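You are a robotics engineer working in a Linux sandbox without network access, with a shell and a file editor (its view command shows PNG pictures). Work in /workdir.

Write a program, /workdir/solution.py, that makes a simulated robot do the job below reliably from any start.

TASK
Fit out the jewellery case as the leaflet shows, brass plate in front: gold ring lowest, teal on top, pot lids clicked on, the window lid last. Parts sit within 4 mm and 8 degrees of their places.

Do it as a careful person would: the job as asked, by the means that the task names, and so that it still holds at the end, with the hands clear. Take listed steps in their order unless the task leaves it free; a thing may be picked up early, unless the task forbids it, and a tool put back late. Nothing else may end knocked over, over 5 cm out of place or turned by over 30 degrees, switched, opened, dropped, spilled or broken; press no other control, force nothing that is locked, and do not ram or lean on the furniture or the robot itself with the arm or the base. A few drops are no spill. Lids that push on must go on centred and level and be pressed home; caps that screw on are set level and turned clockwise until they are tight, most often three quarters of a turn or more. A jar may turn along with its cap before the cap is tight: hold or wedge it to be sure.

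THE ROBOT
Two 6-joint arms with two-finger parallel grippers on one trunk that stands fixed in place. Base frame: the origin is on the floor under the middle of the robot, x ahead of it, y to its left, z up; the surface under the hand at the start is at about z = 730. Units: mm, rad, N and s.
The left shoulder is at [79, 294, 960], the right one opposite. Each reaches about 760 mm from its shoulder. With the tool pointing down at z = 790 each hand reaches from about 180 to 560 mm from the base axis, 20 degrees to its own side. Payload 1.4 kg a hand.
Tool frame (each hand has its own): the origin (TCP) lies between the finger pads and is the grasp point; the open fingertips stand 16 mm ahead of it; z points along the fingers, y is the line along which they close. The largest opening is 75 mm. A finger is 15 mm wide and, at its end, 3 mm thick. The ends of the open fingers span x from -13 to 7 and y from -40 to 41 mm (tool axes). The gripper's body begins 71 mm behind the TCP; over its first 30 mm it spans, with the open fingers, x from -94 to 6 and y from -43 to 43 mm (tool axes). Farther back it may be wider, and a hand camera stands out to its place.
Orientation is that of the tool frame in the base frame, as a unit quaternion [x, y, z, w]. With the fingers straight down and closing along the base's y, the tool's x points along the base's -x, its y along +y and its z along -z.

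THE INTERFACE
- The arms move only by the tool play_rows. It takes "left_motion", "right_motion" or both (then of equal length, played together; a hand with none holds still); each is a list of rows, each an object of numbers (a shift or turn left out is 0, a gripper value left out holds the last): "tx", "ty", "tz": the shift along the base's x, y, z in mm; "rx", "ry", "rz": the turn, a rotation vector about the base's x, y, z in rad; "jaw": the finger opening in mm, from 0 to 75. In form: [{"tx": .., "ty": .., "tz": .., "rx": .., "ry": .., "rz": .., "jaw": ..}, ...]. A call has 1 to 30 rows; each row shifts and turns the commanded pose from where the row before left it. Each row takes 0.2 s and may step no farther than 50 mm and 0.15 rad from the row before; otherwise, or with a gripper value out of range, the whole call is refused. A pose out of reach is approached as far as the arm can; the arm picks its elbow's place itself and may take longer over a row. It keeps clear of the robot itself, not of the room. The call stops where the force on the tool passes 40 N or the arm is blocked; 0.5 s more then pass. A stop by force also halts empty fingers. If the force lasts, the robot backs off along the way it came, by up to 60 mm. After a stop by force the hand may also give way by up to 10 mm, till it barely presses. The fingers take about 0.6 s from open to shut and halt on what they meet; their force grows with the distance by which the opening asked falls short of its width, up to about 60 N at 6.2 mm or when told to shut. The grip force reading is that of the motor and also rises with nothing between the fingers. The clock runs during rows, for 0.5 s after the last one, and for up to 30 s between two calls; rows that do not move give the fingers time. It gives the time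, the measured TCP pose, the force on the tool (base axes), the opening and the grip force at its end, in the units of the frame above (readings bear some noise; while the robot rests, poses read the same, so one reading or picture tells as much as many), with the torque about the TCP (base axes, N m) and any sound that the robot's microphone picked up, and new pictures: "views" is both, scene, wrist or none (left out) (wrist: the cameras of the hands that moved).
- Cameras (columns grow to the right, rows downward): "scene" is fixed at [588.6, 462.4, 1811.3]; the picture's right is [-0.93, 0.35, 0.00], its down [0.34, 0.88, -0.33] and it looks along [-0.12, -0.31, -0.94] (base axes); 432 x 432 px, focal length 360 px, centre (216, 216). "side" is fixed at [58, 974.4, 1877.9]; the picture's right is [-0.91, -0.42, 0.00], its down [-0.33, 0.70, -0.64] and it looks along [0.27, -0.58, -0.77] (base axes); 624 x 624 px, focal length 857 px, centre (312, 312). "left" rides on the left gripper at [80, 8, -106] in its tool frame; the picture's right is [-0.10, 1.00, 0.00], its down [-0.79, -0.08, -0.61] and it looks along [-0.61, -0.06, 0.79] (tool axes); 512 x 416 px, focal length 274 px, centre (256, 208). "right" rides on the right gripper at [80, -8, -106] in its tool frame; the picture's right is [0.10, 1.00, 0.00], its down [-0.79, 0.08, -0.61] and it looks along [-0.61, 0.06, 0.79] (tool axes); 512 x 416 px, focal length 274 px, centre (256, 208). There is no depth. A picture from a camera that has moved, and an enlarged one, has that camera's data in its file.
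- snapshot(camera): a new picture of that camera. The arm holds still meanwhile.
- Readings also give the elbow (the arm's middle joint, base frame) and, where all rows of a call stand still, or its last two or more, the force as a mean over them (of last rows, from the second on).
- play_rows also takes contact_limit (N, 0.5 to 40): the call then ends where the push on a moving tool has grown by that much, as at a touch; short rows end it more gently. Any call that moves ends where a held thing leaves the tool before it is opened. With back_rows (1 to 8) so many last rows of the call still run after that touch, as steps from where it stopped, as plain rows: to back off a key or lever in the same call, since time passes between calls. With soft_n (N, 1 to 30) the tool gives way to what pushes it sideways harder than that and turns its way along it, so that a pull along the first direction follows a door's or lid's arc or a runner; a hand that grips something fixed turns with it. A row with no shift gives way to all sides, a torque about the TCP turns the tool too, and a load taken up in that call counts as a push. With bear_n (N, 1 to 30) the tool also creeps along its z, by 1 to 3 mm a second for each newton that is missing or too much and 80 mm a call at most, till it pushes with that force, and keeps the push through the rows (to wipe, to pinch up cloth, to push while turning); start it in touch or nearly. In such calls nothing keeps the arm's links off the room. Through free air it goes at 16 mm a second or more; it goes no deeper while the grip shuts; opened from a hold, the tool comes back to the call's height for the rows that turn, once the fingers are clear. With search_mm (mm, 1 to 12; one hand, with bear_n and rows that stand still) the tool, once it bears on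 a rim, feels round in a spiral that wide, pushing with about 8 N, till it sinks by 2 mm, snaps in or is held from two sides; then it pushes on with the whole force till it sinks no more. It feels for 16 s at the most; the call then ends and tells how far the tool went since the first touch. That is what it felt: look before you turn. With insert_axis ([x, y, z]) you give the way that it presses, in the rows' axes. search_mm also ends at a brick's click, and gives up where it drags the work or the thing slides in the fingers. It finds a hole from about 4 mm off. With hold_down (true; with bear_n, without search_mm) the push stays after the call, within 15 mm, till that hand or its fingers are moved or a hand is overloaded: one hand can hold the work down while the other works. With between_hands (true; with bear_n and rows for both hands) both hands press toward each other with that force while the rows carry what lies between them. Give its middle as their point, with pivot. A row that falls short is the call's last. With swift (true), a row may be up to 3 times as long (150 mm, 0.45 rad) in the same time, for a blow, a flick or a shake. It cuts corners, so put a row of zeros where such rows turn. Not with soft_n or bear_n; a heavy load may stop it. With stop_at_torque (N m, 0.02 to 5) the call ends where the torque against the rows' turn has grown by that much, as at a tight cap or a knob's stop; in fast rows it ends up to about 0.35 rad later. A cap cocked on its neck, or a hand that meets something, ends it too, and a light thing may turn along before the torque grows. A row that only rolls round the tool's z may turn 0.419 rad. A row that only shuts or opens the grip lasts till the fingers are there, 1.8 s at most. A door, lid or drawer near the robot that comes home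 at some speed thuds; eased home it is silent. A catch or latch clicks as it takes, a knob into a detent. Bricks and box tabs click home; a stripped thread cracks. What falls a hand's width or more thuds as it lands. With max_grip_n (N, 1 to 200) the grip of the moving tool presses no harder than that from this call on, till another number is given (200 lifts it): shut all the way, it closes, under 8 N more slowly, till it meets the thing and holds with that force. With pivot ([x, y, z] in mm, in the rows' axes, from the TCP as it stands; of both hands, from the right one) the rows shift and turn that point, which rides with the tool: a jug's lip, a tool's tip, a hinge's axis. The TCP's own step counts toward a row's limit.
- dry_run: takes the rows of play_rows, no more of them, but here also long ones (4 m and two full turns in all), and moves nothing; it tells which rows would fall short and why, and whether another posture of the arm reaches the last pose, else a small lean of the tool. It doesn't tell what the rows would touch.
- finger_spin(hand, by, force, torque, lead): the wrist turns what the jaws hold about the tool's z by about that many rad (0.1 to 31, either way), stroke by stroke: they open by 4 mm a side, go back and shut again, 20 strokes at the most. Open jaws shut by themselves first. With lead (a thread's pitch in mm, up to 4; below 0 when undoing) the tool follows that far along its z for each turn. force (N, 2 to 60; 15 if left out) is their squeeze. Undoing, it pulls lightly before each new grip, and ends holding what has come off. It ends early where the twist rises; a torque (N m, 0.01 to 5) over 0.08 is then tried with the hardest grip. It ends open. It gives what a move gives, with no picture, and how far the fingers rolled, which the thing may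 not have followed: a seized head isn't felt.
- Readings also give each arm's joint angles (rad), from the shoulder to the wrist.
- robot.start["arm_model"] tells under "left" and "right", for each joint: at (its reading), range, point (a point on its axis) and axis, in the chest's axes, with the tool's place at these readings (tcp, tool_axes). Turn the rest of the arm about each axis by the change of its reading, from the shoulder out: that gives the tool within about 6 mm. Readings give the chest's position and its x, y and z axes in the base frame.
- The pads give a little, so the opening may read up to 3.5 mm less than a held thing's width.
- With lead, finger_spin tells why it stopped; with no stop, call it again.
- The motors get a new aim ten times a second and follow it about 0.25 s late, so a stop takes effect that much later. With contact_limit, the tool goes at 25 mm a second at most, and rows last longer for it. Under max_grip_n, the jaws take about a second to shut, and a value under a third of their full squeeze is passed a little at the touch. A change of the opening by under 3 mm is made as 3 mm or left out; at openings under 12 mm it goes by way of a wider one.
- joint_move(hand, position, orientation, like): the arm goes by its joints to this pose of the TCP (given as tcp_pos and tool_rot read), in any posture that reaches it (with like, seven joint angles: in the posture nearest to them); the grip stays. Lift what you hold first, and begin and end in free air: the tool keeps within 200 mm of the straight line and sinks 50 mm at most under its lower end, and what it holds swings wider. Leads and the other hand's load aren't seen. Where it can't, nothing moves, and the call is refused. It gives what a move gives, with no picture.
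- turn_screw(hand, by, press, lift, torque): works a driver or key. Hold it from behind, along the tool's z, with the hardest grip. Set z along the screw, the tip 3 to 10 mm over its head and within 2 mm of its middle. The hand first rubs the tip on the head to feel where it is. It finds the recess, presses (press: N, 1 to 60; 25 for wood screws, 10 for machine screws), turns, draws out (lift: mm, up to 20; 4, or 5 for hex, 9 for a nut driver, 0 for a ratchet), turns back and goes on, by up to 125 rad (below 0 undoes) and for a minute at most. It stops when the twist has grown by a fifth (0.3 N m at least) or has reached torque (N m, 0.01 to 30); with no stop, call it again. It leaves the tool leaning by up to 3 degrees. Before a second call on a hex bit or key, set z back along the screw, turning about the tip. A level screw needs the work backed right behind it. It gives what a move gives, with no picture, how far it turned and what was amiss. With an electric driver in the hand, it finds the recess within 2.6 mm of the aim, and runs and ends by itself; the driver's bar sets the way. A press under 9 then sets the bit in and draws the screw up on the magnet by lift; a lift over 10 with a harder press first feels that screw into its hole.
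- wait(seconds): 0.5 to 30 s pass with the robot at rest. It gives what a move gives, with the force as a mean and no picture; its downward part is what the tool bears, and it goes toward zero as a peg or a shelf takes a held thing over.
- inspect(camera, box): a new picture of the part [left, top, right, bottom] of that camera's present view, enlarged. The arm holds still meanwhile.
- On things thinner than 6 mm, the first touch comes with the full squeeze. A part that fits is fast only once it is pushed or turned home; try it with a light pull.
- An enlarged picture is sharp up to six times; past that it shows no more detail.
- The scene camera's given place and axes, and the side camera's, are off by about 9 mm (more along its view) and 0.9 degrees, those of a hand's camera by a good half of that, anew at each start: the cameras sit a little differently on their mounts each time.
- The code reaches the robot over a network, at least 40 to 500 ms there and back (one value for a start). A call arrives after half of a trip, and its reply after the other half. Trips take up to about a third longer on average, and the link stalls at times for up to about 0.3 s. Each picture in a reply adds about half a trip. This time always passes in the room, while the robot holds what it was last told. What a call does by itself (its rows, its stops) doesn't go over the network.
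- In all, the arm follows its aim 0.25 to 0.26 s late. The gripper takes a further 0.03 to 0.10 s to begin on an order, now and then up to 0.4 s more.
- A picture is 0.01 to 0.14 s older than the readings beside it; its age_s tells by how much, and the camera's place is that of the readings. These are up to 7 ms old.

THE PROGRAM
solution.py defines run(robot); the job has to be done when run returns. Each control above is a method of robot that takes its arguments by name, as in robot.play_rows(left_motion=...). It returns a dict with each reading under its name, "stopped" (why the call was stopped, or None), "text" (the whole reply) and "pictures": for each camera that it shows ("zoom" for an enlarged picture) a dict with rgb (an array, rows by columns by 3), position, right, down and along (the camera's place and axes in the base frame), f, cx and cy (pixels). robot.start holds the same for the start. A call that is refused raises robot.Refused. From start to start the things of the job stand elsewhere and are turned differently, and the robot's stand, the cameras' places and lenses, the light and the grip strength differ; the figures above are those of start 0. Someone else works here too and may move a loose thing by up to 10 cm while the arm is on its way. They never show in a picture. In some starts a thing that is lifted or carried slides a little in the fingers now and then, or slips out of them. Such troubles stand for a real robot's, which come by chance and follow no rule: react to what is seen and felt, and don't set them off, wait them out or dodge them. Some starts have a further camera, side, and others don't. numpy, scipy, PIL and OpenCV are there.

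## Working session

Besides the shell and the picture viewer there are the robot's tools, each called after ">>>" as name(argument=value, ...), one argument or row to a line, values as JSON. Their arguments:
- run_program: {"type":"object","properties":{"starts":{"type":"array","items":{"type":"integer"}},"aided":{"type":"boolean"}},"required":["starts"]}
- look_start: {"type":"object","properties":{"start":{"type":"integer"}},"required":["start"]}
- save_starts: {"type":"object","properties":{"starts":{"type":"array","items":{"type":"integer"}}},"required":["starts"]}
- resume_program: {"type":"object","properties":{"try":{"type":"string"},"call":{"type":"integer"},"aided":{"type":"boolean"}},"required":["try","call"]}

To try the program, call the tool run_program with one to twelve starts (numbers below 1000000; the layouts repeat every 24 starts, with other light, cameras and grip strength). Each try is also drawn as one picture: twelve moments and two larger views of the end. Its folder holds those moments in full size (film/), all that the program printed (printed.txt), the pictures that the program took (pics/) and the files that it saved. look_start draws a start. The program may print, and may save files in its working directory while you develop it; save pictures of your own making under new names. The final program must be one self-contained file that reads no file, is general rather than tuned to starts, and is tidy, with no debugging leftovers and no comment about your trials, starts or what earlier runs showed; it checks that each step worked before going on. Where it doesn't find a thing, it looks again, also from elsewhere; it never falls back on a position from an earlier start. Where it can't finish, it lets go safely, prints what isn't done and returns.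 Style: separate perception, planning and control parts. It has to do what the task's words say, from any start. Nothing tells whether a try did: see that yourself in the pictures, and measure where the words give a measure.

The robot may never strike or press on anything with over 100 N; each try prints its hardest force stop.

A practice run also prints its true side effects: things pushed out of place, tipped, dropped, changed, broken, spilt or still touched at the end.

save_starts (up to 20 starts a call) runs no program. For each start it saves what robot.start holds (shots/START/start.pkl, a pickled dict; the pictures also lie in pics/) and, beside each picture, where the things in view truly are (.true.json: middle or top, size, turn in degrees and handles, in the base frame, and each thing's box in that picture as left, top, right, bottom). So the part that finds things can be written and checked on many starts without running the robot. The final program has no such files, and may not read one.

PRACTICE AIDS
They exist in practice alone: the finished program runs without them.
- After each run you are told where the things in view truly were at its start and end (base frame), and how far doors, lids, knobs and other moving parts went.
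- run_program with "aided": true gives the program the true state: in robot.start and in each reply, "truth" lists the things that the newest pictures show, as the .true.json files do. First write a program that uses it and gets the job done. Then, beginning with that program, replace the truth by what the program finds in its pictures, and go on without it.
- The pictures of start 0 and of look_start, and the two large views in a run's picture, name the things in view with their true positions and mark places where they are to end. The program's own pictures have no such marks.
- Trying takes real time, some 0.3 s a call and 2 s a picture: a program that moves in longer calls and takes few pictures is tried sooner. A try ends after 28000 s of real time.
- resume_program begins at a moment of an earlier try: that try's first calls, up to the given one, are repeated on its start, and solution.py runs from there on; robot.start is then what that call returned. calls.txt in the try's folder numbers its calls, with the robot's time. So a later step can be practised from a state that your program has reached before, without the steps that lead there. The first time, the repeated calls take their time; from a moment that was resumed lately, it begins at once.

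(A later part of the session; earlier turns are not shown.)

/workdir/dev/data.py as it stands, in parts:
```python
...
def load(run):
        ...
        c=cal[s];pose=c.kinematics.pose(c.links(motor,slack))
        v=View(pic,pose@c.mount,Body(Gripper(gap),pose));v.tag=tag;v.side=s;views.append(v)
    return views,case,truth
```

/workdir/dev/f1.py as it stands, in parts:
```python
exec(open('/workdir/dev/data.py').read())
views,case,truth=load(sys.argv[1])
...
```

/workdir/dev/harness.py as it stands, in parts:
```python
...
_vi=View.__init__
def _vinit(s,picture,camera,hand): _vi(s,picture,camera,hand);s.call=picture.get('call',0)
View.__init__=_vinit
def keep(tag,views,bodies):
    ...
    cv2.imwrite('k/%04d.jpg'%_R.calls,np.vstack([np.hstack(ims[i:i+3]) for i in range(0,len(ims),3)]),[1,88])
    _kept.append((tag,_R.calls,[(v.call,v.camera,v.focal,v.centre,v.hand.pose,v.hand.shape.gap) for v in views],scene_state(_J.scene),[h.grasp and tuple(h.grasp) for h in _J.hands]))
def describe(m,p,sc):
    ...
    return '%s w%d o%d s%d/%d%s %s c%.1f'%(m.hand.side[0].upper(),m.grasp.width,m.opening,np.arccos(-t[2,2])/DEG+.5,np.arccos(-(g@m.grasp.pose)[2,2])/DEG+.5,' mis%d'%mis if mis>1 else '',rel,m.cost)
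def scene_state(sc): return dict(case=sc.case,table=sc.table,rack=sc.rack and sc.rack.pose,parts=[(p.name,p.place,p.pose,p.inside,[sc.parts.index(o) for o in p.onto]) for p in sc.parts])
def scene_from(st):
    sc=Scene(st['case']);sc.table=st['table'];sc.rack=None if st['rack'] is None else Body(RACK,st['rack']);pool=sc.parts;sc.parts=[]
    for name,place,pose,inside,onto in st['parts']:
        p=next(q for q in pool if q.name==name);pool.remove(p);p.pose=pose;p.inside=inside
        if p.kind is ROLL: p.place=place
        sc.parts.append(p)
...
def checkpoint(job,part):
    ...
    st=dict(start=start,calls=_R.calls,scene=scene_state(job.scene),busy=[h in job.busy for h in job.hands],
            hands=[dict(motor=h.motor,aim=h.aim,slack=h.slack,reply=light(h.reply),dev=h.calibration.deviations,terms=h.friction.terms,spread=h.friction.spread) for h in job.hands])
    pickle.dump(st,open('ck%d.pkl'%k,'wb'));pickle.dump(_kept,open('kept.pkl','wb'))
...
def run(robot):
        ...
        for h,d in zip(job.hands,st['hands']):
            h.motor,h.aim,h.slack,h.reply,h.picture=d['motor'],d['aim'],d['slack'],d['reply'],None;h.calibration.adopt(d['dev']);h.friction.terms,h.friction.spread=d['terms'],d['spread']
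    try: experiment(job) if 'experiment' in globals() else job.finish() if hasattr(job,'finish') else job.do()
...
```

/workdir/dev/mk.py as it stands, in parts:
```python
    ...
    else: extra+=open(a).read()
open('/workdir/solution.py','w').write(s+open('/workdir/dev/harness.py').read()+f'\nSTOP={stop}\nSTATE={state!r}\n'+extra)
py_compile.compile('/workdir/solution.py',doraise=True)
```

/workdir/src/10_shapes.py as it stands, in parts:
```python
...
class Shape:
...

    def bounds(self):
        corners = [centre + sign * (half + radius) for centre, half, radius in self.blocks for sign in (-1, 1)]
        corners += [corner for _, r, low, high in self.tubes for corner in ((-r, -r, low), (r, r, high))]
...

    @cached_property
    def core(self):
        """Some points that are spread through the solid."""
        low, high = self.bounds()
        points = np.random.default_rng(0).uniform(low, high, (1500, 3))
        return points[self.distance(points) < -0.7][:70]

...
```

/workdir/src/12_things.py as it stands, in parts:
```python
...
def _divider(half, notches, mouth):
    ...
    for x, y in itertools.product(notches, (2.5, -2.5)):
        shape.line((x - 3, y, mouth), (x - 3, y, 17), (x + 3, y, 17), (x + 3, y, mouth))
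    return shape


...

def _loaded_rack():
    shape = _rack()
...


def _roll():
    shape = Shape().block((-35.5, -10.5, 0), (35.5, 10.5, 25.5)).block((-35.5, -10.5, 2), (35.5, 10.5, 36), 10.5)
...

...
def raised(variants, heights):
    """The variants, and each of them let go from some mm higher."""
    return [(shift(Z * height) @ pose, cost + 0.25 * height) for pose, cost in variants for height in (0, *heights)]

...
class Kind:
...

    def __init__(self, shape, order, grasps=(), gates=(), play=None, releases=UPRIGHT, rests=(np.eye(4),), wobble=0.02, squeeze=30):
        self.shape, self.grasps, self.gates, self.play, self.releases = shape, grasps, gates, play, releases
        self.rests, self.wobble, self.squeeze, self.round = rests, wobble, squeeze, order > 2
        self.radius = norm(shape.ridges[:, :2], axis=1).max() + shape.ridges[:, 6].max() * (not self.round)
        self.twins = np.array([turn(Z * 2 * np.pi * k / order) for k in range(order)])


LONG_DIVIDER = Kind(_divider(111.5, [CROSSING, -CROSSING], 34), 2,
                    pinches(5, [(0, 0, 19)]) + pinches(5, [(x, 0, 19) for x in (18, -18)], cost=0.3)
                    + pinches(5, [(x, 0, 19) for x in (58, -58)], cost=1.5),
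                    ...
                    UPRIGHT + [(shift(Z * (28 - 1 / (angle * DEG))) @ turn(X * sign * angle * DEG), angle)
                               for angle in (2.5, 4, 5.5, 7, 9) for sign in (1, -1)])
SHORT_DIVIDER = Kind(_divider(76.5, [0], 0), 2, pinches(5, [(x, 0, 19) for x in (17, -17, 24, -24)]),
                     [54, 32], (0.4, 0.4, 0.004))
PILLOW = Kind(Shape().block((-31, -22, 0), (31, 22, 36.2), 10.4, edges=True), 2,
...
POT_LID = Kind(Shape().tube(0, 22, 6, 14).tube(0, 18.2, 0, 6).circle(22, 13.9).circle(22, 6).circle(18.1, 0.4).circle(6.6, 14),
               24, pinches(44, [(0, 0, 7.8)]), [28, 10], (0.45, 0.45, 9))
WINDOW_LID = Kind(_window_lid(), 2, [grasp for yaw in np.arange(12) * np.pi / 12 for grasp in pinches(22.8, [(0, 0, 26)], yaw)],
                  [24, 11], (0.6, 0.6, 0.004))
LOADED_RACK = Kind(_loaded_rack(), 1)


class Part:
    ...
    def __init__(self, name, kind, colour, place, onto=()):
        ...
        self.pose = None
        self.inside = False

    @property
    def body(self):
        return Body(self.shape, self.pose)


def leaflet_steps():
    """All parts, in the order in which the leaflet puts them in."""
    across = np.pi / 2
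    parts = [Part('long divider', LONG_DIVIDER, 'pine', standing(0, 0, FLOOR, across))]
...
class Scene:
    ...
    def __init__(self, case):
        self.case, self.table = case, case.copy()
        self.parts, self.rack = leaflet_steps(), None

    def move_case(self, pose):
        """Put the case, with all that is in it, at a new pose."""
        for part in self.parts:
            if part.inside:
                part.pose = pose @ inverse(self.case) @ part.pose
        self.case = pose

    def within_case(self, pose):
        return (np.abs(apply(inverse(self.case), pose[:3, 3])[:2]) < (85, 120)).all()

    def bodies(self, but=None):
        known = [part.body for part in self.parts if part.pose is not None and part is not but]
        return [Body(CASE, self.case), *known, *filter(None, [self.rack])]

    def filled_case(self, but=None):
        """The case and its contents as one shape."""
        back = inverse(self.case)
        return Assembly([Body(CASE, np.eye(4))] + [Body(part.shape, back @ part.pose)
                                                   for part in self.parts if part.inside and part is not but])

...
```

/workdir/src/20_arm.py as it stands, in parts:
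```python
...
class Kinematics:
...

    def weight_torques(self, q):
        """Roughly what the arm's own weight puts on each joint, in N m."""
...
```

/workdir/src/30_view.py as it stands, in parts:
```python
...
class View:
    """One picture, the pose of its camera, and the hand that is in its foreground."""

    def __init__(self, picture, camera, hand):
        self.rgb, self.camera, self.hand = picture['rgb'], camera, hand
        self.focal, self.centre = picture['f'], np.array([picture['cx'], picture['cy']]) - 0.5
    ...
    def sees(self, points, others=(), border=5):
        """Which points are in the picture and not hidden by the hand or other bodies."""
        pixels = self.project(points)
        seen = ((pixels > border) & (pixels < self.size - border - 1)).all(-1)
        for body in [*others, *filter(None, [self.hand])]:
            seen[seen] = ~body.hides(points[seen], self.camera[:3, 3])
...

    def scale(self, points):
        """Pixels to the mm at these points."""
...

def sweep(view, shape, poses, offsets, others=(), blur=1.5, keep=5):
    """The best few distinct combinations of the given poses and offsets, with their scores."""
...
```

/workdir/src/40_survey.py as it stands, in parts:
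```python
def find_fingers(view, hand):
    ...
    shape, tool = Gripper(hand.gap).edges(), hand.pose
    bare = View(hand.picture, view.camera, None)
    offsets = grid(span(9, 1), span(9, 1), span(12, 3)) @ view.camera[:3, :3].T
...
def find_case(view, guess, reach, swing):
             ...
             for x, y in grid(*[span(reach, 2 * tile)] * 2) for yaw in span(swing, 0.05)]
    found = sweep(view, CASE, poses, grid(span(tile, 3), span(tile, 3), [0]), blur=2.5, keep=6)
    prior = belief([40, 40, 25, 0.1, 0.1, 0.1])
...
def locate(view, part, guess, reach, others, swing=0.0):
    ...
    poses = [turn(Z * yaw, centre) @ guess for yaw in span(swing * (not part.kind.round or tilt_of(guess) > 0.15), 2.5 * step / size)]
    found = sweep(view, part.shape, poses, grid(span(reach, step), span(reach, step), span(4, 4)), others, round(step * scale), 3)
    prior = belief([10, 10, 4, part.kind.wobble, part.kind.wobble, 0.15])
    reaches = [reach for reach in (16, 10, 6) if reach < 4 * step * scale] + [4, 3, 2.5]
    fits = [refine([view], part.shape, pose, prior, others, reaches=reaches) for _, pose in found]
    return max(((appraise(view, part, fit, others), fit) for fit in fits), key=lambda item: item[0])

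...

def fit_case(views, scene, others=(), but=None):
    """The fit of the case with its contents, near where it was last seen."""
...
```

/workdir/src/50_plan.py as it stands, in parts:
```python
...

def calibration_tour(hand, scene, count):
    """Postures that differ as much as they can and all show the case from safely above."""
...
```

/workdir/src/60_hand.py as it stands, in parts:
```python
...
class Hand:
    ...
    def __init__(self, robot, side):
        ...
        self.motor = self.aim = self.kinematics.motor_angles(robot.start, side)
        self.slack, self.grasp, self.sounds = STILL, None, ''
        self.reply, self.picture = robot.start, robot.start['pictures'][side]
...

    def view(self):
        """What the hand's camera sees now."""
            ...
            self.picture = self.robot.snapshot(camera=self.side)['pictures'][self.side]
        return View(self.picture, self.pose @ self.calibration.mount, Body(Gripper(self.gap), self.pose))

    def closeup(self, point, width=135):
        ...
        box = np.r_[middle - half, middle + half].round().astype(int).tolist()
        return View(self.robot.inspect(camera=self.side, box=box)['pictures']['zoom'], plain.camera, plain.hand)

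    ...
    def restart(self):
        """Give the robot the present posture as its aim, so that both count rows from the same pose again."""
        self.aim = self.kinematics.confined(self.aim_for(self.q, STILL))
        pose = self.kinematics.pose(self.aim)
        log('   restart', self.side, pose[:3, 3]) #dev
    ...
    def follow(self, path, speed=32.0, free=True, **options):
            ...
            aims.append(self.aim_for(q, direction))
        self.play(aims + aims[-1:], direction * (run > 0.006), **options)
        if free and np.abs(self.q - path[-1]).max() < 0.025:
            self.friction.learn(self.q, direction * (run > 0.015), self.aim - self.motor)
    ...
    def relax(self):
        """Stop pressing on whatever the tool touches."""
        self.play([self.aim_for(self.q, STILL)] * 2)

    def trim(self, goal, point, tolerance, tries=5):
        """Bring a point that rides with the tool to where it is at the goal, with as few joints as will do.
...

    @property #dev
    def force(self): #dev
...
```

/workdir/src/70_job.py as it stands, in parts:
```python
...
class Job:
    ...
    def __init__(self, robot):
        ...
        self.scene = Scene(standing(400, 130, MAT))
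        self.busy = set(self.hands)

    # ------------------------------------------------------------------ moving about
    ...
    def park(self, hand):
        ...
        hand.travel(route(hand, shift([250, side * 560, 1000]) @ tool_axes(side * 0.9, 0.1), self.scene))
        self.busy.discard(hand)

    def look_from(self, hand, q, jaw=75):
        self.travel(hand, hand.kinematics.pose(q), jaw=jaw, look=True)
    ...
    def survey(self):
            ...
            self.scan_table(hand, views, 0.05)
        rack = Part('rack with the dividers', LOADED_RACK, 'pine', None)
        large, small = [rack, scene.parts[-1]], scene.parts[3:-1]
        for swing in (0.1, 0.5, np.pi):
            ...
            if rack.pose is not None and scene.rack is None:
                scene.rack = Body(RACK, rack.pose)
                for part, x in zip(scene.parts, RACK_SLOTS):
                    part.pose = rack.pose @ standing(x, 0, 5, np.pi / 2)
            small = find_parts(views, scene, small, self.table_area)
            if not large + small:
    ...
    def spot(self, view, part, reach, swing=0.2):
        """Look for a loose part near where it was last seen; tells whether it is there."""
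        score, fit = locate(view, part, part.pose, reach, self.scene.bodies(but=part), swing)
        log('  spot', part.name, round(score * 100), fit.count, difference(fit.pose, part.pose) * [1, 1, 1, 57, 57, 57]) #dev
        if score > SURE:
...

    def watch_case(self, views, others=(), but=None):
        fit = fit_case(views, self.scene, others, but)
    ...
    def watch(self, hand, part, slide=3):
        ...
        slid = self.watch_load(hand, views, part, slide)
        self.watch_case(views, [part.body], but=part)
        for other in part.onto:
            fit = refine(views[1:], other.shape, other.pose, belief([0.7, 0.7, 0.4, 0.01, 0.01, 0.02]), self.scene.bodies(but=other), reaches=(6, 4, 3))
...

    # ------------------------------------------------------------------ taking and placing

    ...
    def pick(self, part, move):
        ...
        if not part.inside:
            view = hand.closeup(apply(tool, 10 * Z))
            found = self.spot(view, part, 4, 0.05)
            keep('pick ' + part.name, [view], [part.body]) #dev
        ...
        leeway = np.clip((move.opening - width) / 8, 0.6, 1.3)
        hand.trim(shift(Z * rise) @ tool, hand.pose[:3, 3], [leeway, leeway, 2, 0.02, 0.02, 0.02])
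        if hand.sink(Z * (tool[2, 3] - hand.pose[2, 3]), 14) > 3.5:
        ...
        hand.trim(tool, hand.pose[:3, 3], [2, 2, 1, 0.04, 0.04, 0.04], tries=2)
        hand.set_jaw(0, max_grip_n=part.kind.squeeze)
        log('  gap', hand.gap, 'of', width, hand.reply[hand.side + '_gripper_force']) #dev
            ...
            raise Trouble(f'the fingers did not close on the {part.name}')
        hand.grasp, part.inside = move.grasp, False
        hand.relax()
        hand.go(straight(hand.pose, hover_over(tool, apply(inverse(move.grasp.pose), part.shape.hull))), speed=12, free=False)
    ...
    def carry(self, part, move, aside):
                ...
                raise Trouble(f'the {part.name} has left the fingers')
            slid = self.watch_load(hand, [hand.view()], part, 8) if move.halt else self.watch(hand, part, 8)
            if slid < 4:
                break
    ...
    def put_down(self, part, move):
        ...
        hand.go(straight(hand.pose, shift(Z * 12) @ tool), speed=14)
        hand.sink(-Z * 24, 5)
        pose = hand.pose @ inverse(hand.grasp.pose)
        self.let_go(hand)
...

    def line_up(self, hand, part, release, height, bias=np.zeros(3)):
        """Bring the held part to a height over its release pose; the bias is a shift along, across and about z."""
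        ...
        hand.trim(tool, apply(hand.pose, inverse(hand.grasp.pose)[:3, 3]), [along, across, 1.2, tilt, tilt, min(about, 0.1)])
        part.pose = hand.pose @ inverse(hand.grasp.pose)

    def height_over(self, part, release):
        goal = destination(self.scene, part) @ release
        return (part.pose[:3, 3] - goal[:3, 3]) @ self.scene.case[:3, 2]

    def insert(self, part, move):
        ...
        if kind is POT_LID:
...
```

View /workdir/tmp/m.png

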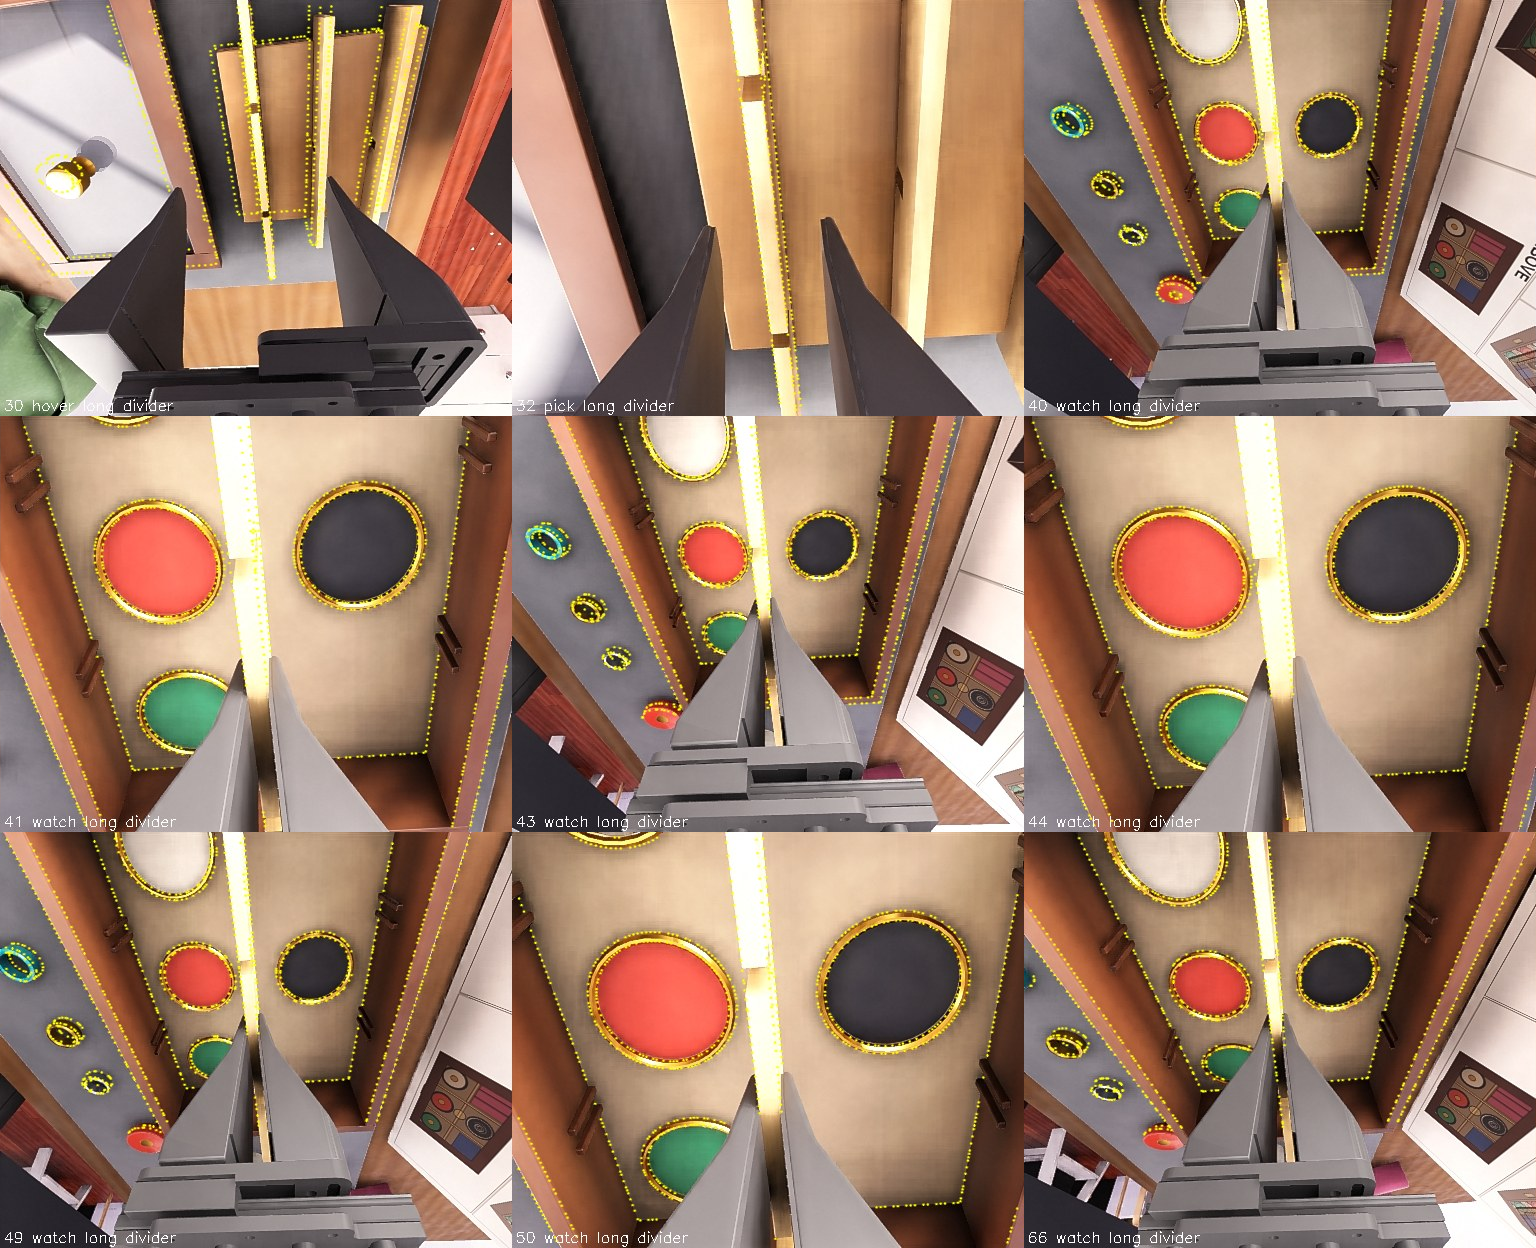

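```bash
cd /workdir && python - <<'EOF'
def edit(p,*pairs):
    s=open(p).read()
    for a,b in pairs:
        if isinstance(a,tuple):
            i=s.index(a[0]);j=s.index(a[1],i) if a[1] else len(s);s=s[:i]+b+s[j:]
        else:
            assert a in s,(p,a);s=s.replace(a,b)
    open(p,'w').write(s)
open('dev/ed.py','w').write('''def edit(p,*pairs):
    p='/workdir/'+p;s=open(p).read()
    for a,b in pairs:
        if isinstance(a,tuple):
            i=s.index(a[0]);j=s.index(a[1],i) if a[1] else len(s);s=s[:i]+b+s[j:]
        else:
            assert a in s,(p,a);s=s.replace(a,b)
    open(p,'w').write(s)
''')
edit('src/10_shapes.py',('''    def bounds(self):
        return self.ridges[:, :3].min(0)''','''    @cached_property
    def core(self):
        return np.stack([apply(body.pose, body.shape.core[:30]) for body in self.bodies], 1).reshape(-1, 3)

    def bounds(self):
        return self.ridges[:, :3].min(0)'''))
edit('src/12_things.py',(('def _loaded_rack','def _roll'),''),("LOADED_RACK = Kind(_loaded_rack(), 1)\n",""),
 ("""        shape.line((x - 3, y, mouth), (x - 3, y, 17), (x + 3, y, 17), (x + 3, y, mouth))
""","""        shape.line((x - 3, y, mouth), (x - 3, y, 17), (x + 3, y, 17), (x + 3, y, mouth))
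        shape.line((x + 1.2 * y, -2.5, mouth), (x + 1.2 * y, 2.5, mouth))
"""),
 ("        self.inside = False\n","        self.inside = self.racked = False\n"),
 ("""        self.parts, self.rack = leaflet_steps(), None
""","""        self.parts, self.rack = leaflet_steps(), None

    def add_rack(self, pose):
        self.rack = Body(RACK, pose)
        for part, x in zip(self.parts, RACK_SLOTS):
            part.pose, part.racked = pose @ standing(x, 0, 5, np.pi / 2), True

    def loaded_rack(self):
        \"\"\"The rack and the dividers in it as one part.\"\"\"
        back = inverse(self.rack.pose)
        shape = Assembly([Body(RACK, np.eye(4))] + [Body(part.shape, back @ part.pose) for part in self.parts if part.racked])
        rack = Part('divider rack', Kind(shape, 1), 'pine', None)
        rack.pose = self.rack.pose
        return rack

    def move_rack(self, pose):
        for part in self.parts:
            if part.racked:
                part.pose = pose @ inverse(self.rack.pose) @ part.pose
        self.rack = Body(RACK, pose)
"""),
 ("wobble=0.02, squeeze=30):","wobble=0.02, squeeze=30, watched=False):"),
 ("self.squeeze, self.round = rests, wobble, squeeze, order > 2","self.squeeze, self.watched, self.round = rests, wobble, squeeze, watched, order > 2"),
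 ("for sign in (1, -1)])\nSHORT","for sign in (1, -1)], squeeze=55, watched=True)\nSHORT"),
 ("[54, 32], (0.4, 0.4, 0.004))","[54, 32], (0.4, 0.4, 0.004), squeeze=55, watched=True)"),
 ("[28, 10], (0.45, 0.45, 9))","[10], (0.45, 0.45, 9), watched=True)"),
 ("[24, 11], (0.6, 0.6, 0.004))","[11], (0.6, 0.6, 0.004), squeeze=55, watched=True)"),
)
edit('src/30_view.py',
 ('''"""One picture, the pose of its camera, and the hand that is in its foreground."""

    def __init__(self, picture, camera, hand):
        self.rgb, self.camera, self.hand = picture['rgb'], camera, hand''','''"""One picture, the pose of its camera, and the hands that are in its foreground."""

    def __init__(self, picture, camera, hands=()):
        self.rgb, self.camera, self.hands = picture['rgb'], camera, list(hands)'''),
 ("[*others, *filter(None, [self.hand])]","[*others, *self.hands]"),
 ("hidden by the hand or","hidden by the hands or"),
 ('''    def scale(self, points):''','''    def move(self, motion):
        """Correct the place of the camera and of the hands."""
        self.camera, self.hands = motion @ self.camera, [Body(hand.shape, motion @ hand.pose) for hand in self.hands]

    def scale(self, points):'''),
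 (('def sweep(',None),'''def sweep(views, shape, poses, offsets, step, others=(), keep=3):
    """The best few distinct combinations of the given poses and of offsets that are a step apart, with their scores."""
    found = []
    for pose in poses:
        outlines = [view.outline(shape, pose, others, spacing=5.0) for view in views]
        scores = sum(view.match(outline, offsets, max(1.5, round(0.9 * step * view.scale(pose[:3, 3])))) for view, outline in zip(views, outlines))
        scores /= sum(len(outline.points) for outline in outlines) + 12
        for _ in range(keep):
            best = scores.argmax()
            found.append((scores[best], shift(offsets[best]) @ pose))
            scores[norm(offsets - offsets[best], axis=1) < 3 * step] = -1
    return sorted(found, key=lambda item: -item[0])[:keep]


def settle(views, shape, poses, offsets, step, prior, others=(), keep=3):
    """Fits of a shape, refined from the likeliest of the given poses and offsets."""
    found = sweep(views, shape, poses, offsets, step, others, keep)
    pixels = step * max(view.scale(poses[0][:3, 3]) for view in views)
    reaches = [reach for reach in (16, 10, 6) if reach < 4 * pixels] + [4, 3, 2.5]
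    return [refine(views, shape, pose, prior, others, reaches=reaches) for score, pose in found if score >= found[0][0] - 0.15 * abs(found[0][0])]
'''))
edit('src/40_survey.py',
 ("View(hand.picture, view.camera, None)","View(hand.picture, view.camera)"),
 ("found = sweep(view, CASE, poses, grid(span(tile, 3), span(tile, 3), [0]), blur=2.5, keep=6)","found = sweep([view], CASE, poses, grid(span(tile, 3), span(tile, 3), [0]), 3, keep=6)"),
 (("    found = sweep(view, part.shape, poses, grid(span(reach","    return max(((appraise"),"""    prior = belief([10, 10, 4, part.kind.wobble, part.kind.wobble, 0.15])
    fits = settle([view], part.shape, poses, grid(span(reach, step), span(reach, step), span(4, 4)), step, prior, others)
"""),
 (("def fit_case(",None),'''def fit_case(views, scene, others=(), but=None, reach=12):
    """The fit of the case with its contents, within so many mm of where it was last seen."""
    shape, prior = scene.filled_case(but), belief([8, 8, 6, 0.015, 0.015, 0.03])
    poses = [scene.case @ turn(Z * yaw) for yaw in span(reach / 400, 0.03)]
    fits = settle(views[:1], shape, poses, grid(span(reach, 1.5), span(reach, 1.5), span(min(reach, 6), 3)), 1.5, prior, others, keep=2)
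    best = max(fits, key=lambda fit: fit.support)
    return refine(views, shape, best.pose, prior, others, reaches=(3.5, 2.5)) if len(views) > 1 else best


def fit_load(views, part, tool, guess, others, slide):
    """The fit of a held part that may have slid by some mm between the pads, and its score."""
    poses = [turn(tool[:3, 1] * angle, tool[:3, 3]) @ guess for angle in span(slide / 35, 2.0 / part.kind.radius)]
    prior = belief([2.5, 0.5, 2.5, 0.015, 0.06, 0.02], tool)
    fits = [refine(views, part.shape, guess, prior, others, reaches=(6, 4, 3, 2.5))]
    fits += settle(views, part.shape, poses, grid(span(slide, 1), [0], span(slide, 1)) @ tool[:3, :3].T, 1, prior, others, keep=2)
    best = int(np.argmax([fit.support + 0.02 * (fit is fits[0]) for fit in fits]))
    return max(appraise(view, part, fits[best], others) for view in views), fits[best]
'''))
edit('src/20_arm.py',('''    def weight_torques(self, q):''','''    def limbs(self, q):
        """Balls, as centre and radius, that cover the arm and its hand."""
        pose, points, _ = self.chain(q)
        spine = np.vstack([np.linspace(a, b, 7) for a, b in itertools.pairwise(points[1:5])])
        return np.vstack([np.c_[spine, np.full(len(spine), 50)], np.pad(apply(pose, Gripper(75).skin()[::5]), ((0, 0), (0, 1)), constant_values=8)])

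    def weight_torques(self, q):'''))
edit('src/50_plan.py',('''def calibration_tour(''','''def clearance(limbs, others):
    return (norm(limbs[:, None, :3] - others[:, :3], axis=-1) - limbs[:, None, 3] - others[:, 3]).min()


def watch_post(helper, hand, scene, part, pose):
    """A posture, clear of the working hand, from which the helper best sees what that hand's camera cannot of a held part."""
    tool, middle = pose @ hand.grasp.pose, apply(pose, part.shape.core.mean(0))
    working = np.vstack([hand.kinematics.limbs(q) for q in (hand.q, hand.kinematics.solve(shift(-30 * Z) @ tool)[0])])
    q, cameras = view_poses(helper, middle, [270, 330, 400, 480], np.arange(-0.1, 1.1, 0.15), scene, CRUISE + 5)
    way = unit(cameras[:, :3, 3] - middle)
    merit = (0.25 + np.abs(way @ tool[:3, 1])) * np.minimum(way[:, 2] / 0.5, 1) / norm(cameras[:, :3, 3] - middle, axis=1) ** 0.5
    core = apply(pose, part.shape.core)
    blockers = [Body(Gripper(hand.gap), tool), Body(CASE, scene.case)]
    options = []
    for k in np.argsort(-merit):
        if clearance(helper.kinematics.limbs(q[k]), working) > 55:
            view = View(helper.robot.start['pictures'][helper.side], cameras[k], [Body(Gripper(75), helper.kinematics.pose(q[k]))])
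            options.append((merit[k] * view.sees(core, blockers, 15).mean(), k))
            if len(options) == 40:
                break
    for _, k in sorted(options, reverse=True):
        path = helper.kinematics.solve(np.array(route(helper, helper.kinematics.pose(q[k]), scene)))[0]
        if min(clearance(helper.kinematics.limbs(each), working) for each in path) > 45:
            return q[k]
    return None


def calibration_tour('''))
edit('src/60_hand.py',
 ("self.slack, self.grasp, self.sounds = STILL, None, ''","self.slack = self.heading = STILL\n        self.grasp = None"),
 ("self.calibration.mount, Body(Gripper(self.gap), self.pose))","self.calibration.mount, [self.body])"),
 ("plain.camera, plain.hand)","plain.camera, plain.hands)"),
 ("    def view(self):","    @property\n    def body(self):\n        return Body(Gripper(self.gap), self.pose)\n\n    def view(self):"),
 ("        self.aim = self.kinematics.confined(self.aim_for(self.q, STILL))\n","        self.aim, self.heading = self.kinematics.confined(self.aim_for(self.q, STILL)), STILL\n"),
 ("        self.play(aims + aims[-1:], direction * (run > 0.006), **options)\n","        self.heading = direction\n        self.play(aims + aims[-1:], direction * (run > 0.006), **options)\n"),
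 ("        self.play([self.aim_for(self.q, STILL)] * 2)\n","        self.heading = STILL\n        self.play([self.aim_for(self.q, STILL)] * 2)\n"),
 (("    def trim(","    @property #dev"),'''    def miss(self, goal, point):
        """By how much the tool is off a goal: the shift that a point of it lacks, and the turn."""
        return np.r_[apply(goal, point) - apply(self.pose, point), difference(goal, self.pose)[3:]]

    def creep(self, goal, point, tolerance):
        """Make one small step to a goal, weighing the miss of a point on the tool and the turn by a tolerance.

        A joint that goes on in its last direction makes a surer step than one that has to turn round, so
        of all sets of joints the one is used that promises the least miss.
        """
        q, error = self.q, self.miss(goal, point) / tolerance
        rows = self.kinematics.jacobian(q, apply(self.pose, point)) / np.array(tolerance)[:, None]

        def step_with(used):
            chosen = rows * used
            return np.linalg.solve(chosen.T @ chosen + np.eye(6) / 0.1 ** 2, chosen.T @ error)

        def promise(step):
            doubt = np.where(np.sign(step) == self.heading, 0.0004, 0.6 * self.friction.NOISE) * (step != 0)
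            return np.sum((error - rows @ step) ** 2) + np.sum((rows * doubt) ** 2)

        step = min(map(step_with, grid(*[[0, 1]] * 6)[1:]), key=promise)
        step /= max(1, np.abs(step).max() / 0.06)
        direction = np.sign(step)
        fresh = self.aim_for(q + step, direction * np.where(np.abs(step) < 0.008, 0.9, 1.0))
        aim = np.where((direction == self.heading) | (direction == 0), self.aim + step, fresh)
        self.heading = np.where(direction, direction, self.heading)
        # The robot ignores very small steps, so the shoulder is rocked within its friction on the way.
        self.play([aim - np.eye(6)[1] * 0.012 * (self.heading[1] or 1), aim, aim])

    def trim(self, goal, point, tolerance, tries=5):
        """Bring a point on the tool to where it is at the goal."""
        for count in range(tries):
            if np.abs(self.miss(goal, point) / tolerance).max() < 1:
                break
            self.creep(goal, point, tolerance)
        log('   trim', count, self.miss(goal, point) * [1, 1, 1, 1e3, 1e3, 1e3]) #dev

    def sink(self, goal, points, tolerance, stride=4.0):
        """Lower the tool to a goal step by step, until one of some points on it is held up; gives how far it is short."""
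        point = points.mean(0)
        depth = -self.miss(goal, point)[2]
        for height in np.linspace(depth, 0, int(depth / stride) + 2)[1:]:
            stage = shift(goal_up(height)) @ goal
            self.creep(stage, point, tolerance)
            lag = (apply(self.pose, points) - apply(stage, points))[:, 2].max()
            log('   sink %.1f lag %.1f' % (height, lag), self.miss(stage, point) * [1, 1, 1, 1e3, 1e3, 1e3], self.force) #dev
            if lag > 2.5:
                break
        return (apply(self.pose, points) - apply(goal, points))[:, 2].max()

'''.replace('goal_up(height)','Z * height')))
edit('src/70_job.py',
 ("        self.busy = set(self.hands)\n","        self.busy, self.helper = set(self.hands), None\n"),
 ("        self.busy.discard(hand)\n","        self.busy.discard(hand)\n        self.helper = None\n"),
 ("""        rack = Part('rack with the dividers', LOADED_RACK, 'pine', None)
""","""        model = Scene(scene.case)
        model.add_rack(np.eye(4))
        rack = model.loaded_rack()
"""),
 ("""                scene.rack = Body(RACK, rack.pose)
                for part, x in zip(scene.parts, RACK_SLOTS):
                    part.pose = rack.pose @ standing(x, 0, 5, np.pi / 2)
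""","""                scene.add_rack(rack.pose)
"""),
 ("""        score, fit = locate(view, part, part.pose, reach, self.scene.bodies(but=part), swing)
""","""        if part.racked:
            score, fit = locate(view, self.scene.loaded_rack(), self.scene.rack.pose, reach, [], swing / 3)
            log('  rack', round(score * 100), fit.count, difference(fit.pose, self.scene.rack.pose) * [1, 1, 1, 57, 57, 57]) #dev
            if score > SURE:
                self.scene.move_rack(fit.pose)
            return score > SURE
        score, fit = locate(view, part, part.pose, reach, self.scene.bodies(but=part), swing)
"""),
 (("    def watch_case(","    # ------------------------------------------------------------------ taking"),'''    def sure_case(self, views, others, but, reach):
        fit = fit_case(views, self.scene, others, but, reach)
        log('  case', round(fit.support * 100), fit.count, difference(fit.pose, self.scene.case) * [1, 1, 1, 1e3, 1e3, 1e3]) #dev
        if fit.support < 0.35 or fit.count < 40:
            keep('lost case', views, [Body(CASE, fit.pose)]) #dev
            raise Trouble('the case is not where it was')
        return fit.pose

    def call_helper(self, hand, part):
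        """Have the other hand's camera watch the held part, if it can get there."""
        helper = next(other for other in self.hands if other is not hand)
        q = watch_post(helper, hand, self.scene, part, shift(Z * part.kind.gates[0]) @ nearest_twin(part.kind, destination(self.scene, part), part.pose))
        log('  helper', None if q is None else (helper.kinematics.pose(q) @ helper.calibration.mount)[:3, 3] - part.pose[:3, 3]) #dev
        if q is not None:
            self.busy.add(helper)
            helper.travel(route(helper, helper.kinematics.pose(q), self.scene), jaw=75)
            self.helper = helper

    def watch_load(self, hand, views, part, slide):
        """Bring the grip up to date; tells how far the part has slid in it."""
        guess = hand.pose @ inverse(hand.grasp.pose)
        score, fit = fit_load(views, part, hand.pose, guess, self.scene.bodies(but=part), slide)
        step = difference(inverse(hand.pose) @ fit.pose, inverse(hand.grasp.pose))
        log('  load', round(score * 100), fit.count, step * [1, 1, 1, 1e3, 1e3, 1e3], 'gap', hand.gap) #dev
        part.pose = fit.pose if score > 0.3 else guess
        hand.grasp = hand.grasp._replace(pose=inverse(part.pose) @ hand.pose)
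        return max(norm(step[:3]), 40 * norm(step[3:]))

    def watch(self, hand, part, slide=3):
        """Look at the held part and at the place where it is going."""
        scene, part.pose = self.scene, hand.pose @ inverse(hand.grasp.pose)
        views = [hand.view()] + [hand.closeup(apply(hand.pose, [12, 0, 22]))] * (part.kind.radius < 50) if part.kind.radius < 50 else [hand.view()]
        scene.move_case(self.sure_case(views, [part.body], part, 12 if slide > 3 else 3))
        if self.helper:
            view = self.helper.closeup(apply(part.pose, 10 * Z), 2 * part.kind.radius + 110)
            view.hands.append(hand.body)
            view.move(scene.case @ inverse(self.sure_case([view], [part.body], part, 12)))
            view.hands[1] = hand.body
            views.append(view)
        slid = self.watch_load(hand, views, part, slide)
        for other in part.onto:
            fit = refine(views[1:], other.shape, other.pose, belief([0.7, 0.7, 0.4, 0.01, 0.01, 0.02]), scene.bodies(but=other), reaches=(6, 4, 3))
            log('  onto', round(fit.support * 100), fit.count, difference(fit.pose, other.pose) * [1, 1, 1, 1e3, 1e3, 1e3]) #dev
            other.pose = fit.pose
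        keep('watch ' + part.name, views, scene.bodies()) #dev
        return slid

'''.replace("[hand.view()] + [hand.closeup(apply(hand.pose, [12, 0, 22]))] * (part.kind.radius < 50) if","[hand.view(), hand.closeup(apply(hand.pose, [12, 0, 22]))] if")),
 ("            view = hand.closeup(apply(tool, 10 * Z))\n","            view = hand.view() if part.kind.radius > 50 else hand.closeup(apply(tool, 10 * Z))\n"),
 (("        hand.trim(shift(Z * rise) @ tool","        hand.set_jaw(0, max"),'''        tolerance = [leeway, leeway, 1.5, 0.015, 0.015, 0.015]
        hand.trim(shift(Z * rise) @ tool, Gripper.TIP * Z, tolerance)
        if hand.sink(tool, Gripper.TIP * Z[None], tolerance, 6) > 3.5:
            raise Trouble(f'the fingers did not get down beside the {part.name}')
'''),
 ("        hand.grasp, part.inside = move.grasp, False\n","        hand.grasp, part.inside, part.racked = move.grasp, False, False\n"),
 ("""            slid = self.watch_load(hand, [hand.view()], part, 8) if move.halt else self.watch(hand, part, 8)
""","""            part.pose = hand.pose @ inverse(hand.grasp.pose)
            if part.kind.watched and not move.halt:
                self.call_helper(hand, part)
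            slid = self.watch_load(hand, [hand.view()], part, 8) if move.halt else self.watch(hand, part, 8)
"""),
 ("        hand.sink(-Z * 24, 5)\n","        hand.sink(shift(-12 * Z) @ tool, np.zeros((1, 3)), [1.5, 1.5, 1, 0.02, 0.02, 0.03], 3)\n"),
 (("    def line_up(","        if kind is POT_LID:"),'''    def tool_over(self, hand, part, release, height, bias=np.zeros(3)):
        """The tool pose that has the held part at a height over its release pose; the bias is a shift along, across and about z."""
        goal = nearest_twin(part.kind, destination(self.scene, part) @ release, part.pose)
        axes = frame(self.scene.case[:3, :3], goal[:3, 3]) @ turn(Z * yaw_of(part.place))
        return axes @ standing(*bias[:2], height, bias[2]) @ inverse(axes) @ goal @ hand.grasp.pose

    def line_up(self, hand, part, tool):
        point = inverse(hand.grasp.pose)[:3, 3]
        log('  line up', hand.miss(tool, point) * [1, 1, 1, 1e3, 1e3, 1e3]) #dev
        if norm(hand.miss(tool, point)[:3]) > 4:
            hand.go(straight(hand.pose, tool), speed=8, free=False)
        hand.trim(tool, point, part.kind.tolerance)

    def insert(self, part, move):
        """Lower a held part to its place, lining it up afresh above everything that it could catch on."""
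        hand, kind = move.hand, part.kind
        gates = [gate - lowest(part.shape, move.release) for gate in kind.gates]
        self.line_up(hand, part, self.tool_over(hand, part, move.release, gates[0] + 1))
        for gate, below in itertools.pairwise([*gates, -1]):
            for bias in PECKS * kind.play * [1.5, 1.5, 1.5 * (not kind.round)]:
                self.watch(hand, part)
                self.line_up(hand, part, self.tool_over(hand, part, move.release, gate, bias))
                foot = apply(inverse(hand.grasp.pose), grid(*zip(*part.shape.bounds()))[::2])
                if hand.sink(self.tool_over(hand, part, move.release, below, bias), foot, kind.tolerance) < 3.5:
                    break
                self.watch(hand, part)
                self.line_up(hand, part, self.tool_over(hand, part, move.release, gate + 2))
            else:
                raise Trouble(f'the {part.name} does not go in')
        self.watch(hand, part)
        log('  seated', difference(part.pose, nearest_twin(kind, destination(self.scene, part) @ move.release, part.pose)) * [1, 1, 1, 1e3, 1e3, 1e3]) #dev
'''),
 ("        self.watch_case(views, [part.body], but=part)\n","        self.scene.move_case(self.sure_case(views, [part.body], part, 6))\n"),
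)
edit('src/12_things.py',("        self.radius = norm(","        self.twins = np.array([turn(Z * 2 * np.pi * k / order) for k in range(order)])\n        self.radius = norm("),
 (("        self.twins = np.array([turn(Z * 2 * np.pi * k / order) for k in range(order)])\n\n","\nLONG_DIVIDER"),'''
    @property
    def tolerance(self):
        """How exactly the part is to be lined up: along and about the axes of the base."""
        tilt = np.clip(0.7 / self.radius, 0.006, 0.02)
        return np.array([*self.play[:2], 1.0, tilt, tilt, min(self.play[2], 0.1)])

'''))
edit('dev/harness.py',("def _vinit(s,picture,camera,hand): _vi(s,picture,camera,hand)","def _vinit(s,picture,camera,hands=()): _vi(s,picture,camera,hands)"),
 ("v.hand.pose,v.hand.shape.gap)","[(h.pose,h.shape.gap) for h in v.hands])"),
 ("[sc.parts.index(o) for o in p.onto]) for","[sc.parts.index(o) for o in p.onto],p.racked) for"),
 ("for name,place,pose,inside,onto in st['parts']:","for name,place,pose,inside,onto,*racked in st['parts']:"),
 ("p.inside=inside\n","p.inside=inside;p.racked=racked[0] if racked else 'divider' in name\n"),
 ("dict(motor=h.motor,","dict(heading=h.heading,motor=h.motor,"),("h.calibration.adopt(d['dev']);","h.calibration.adopt(d['dev']);h.heading=d.get('heading',STILL);"))
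edit('dev/data.py',("Body(Gripper(gap),pose))","[Body(Gripper(gap),pose)])"))
EOF
python dev/mk.py stop=3 from=017_start9:0
```

```text
resume /workdir/runs/017_start9 call 28
```

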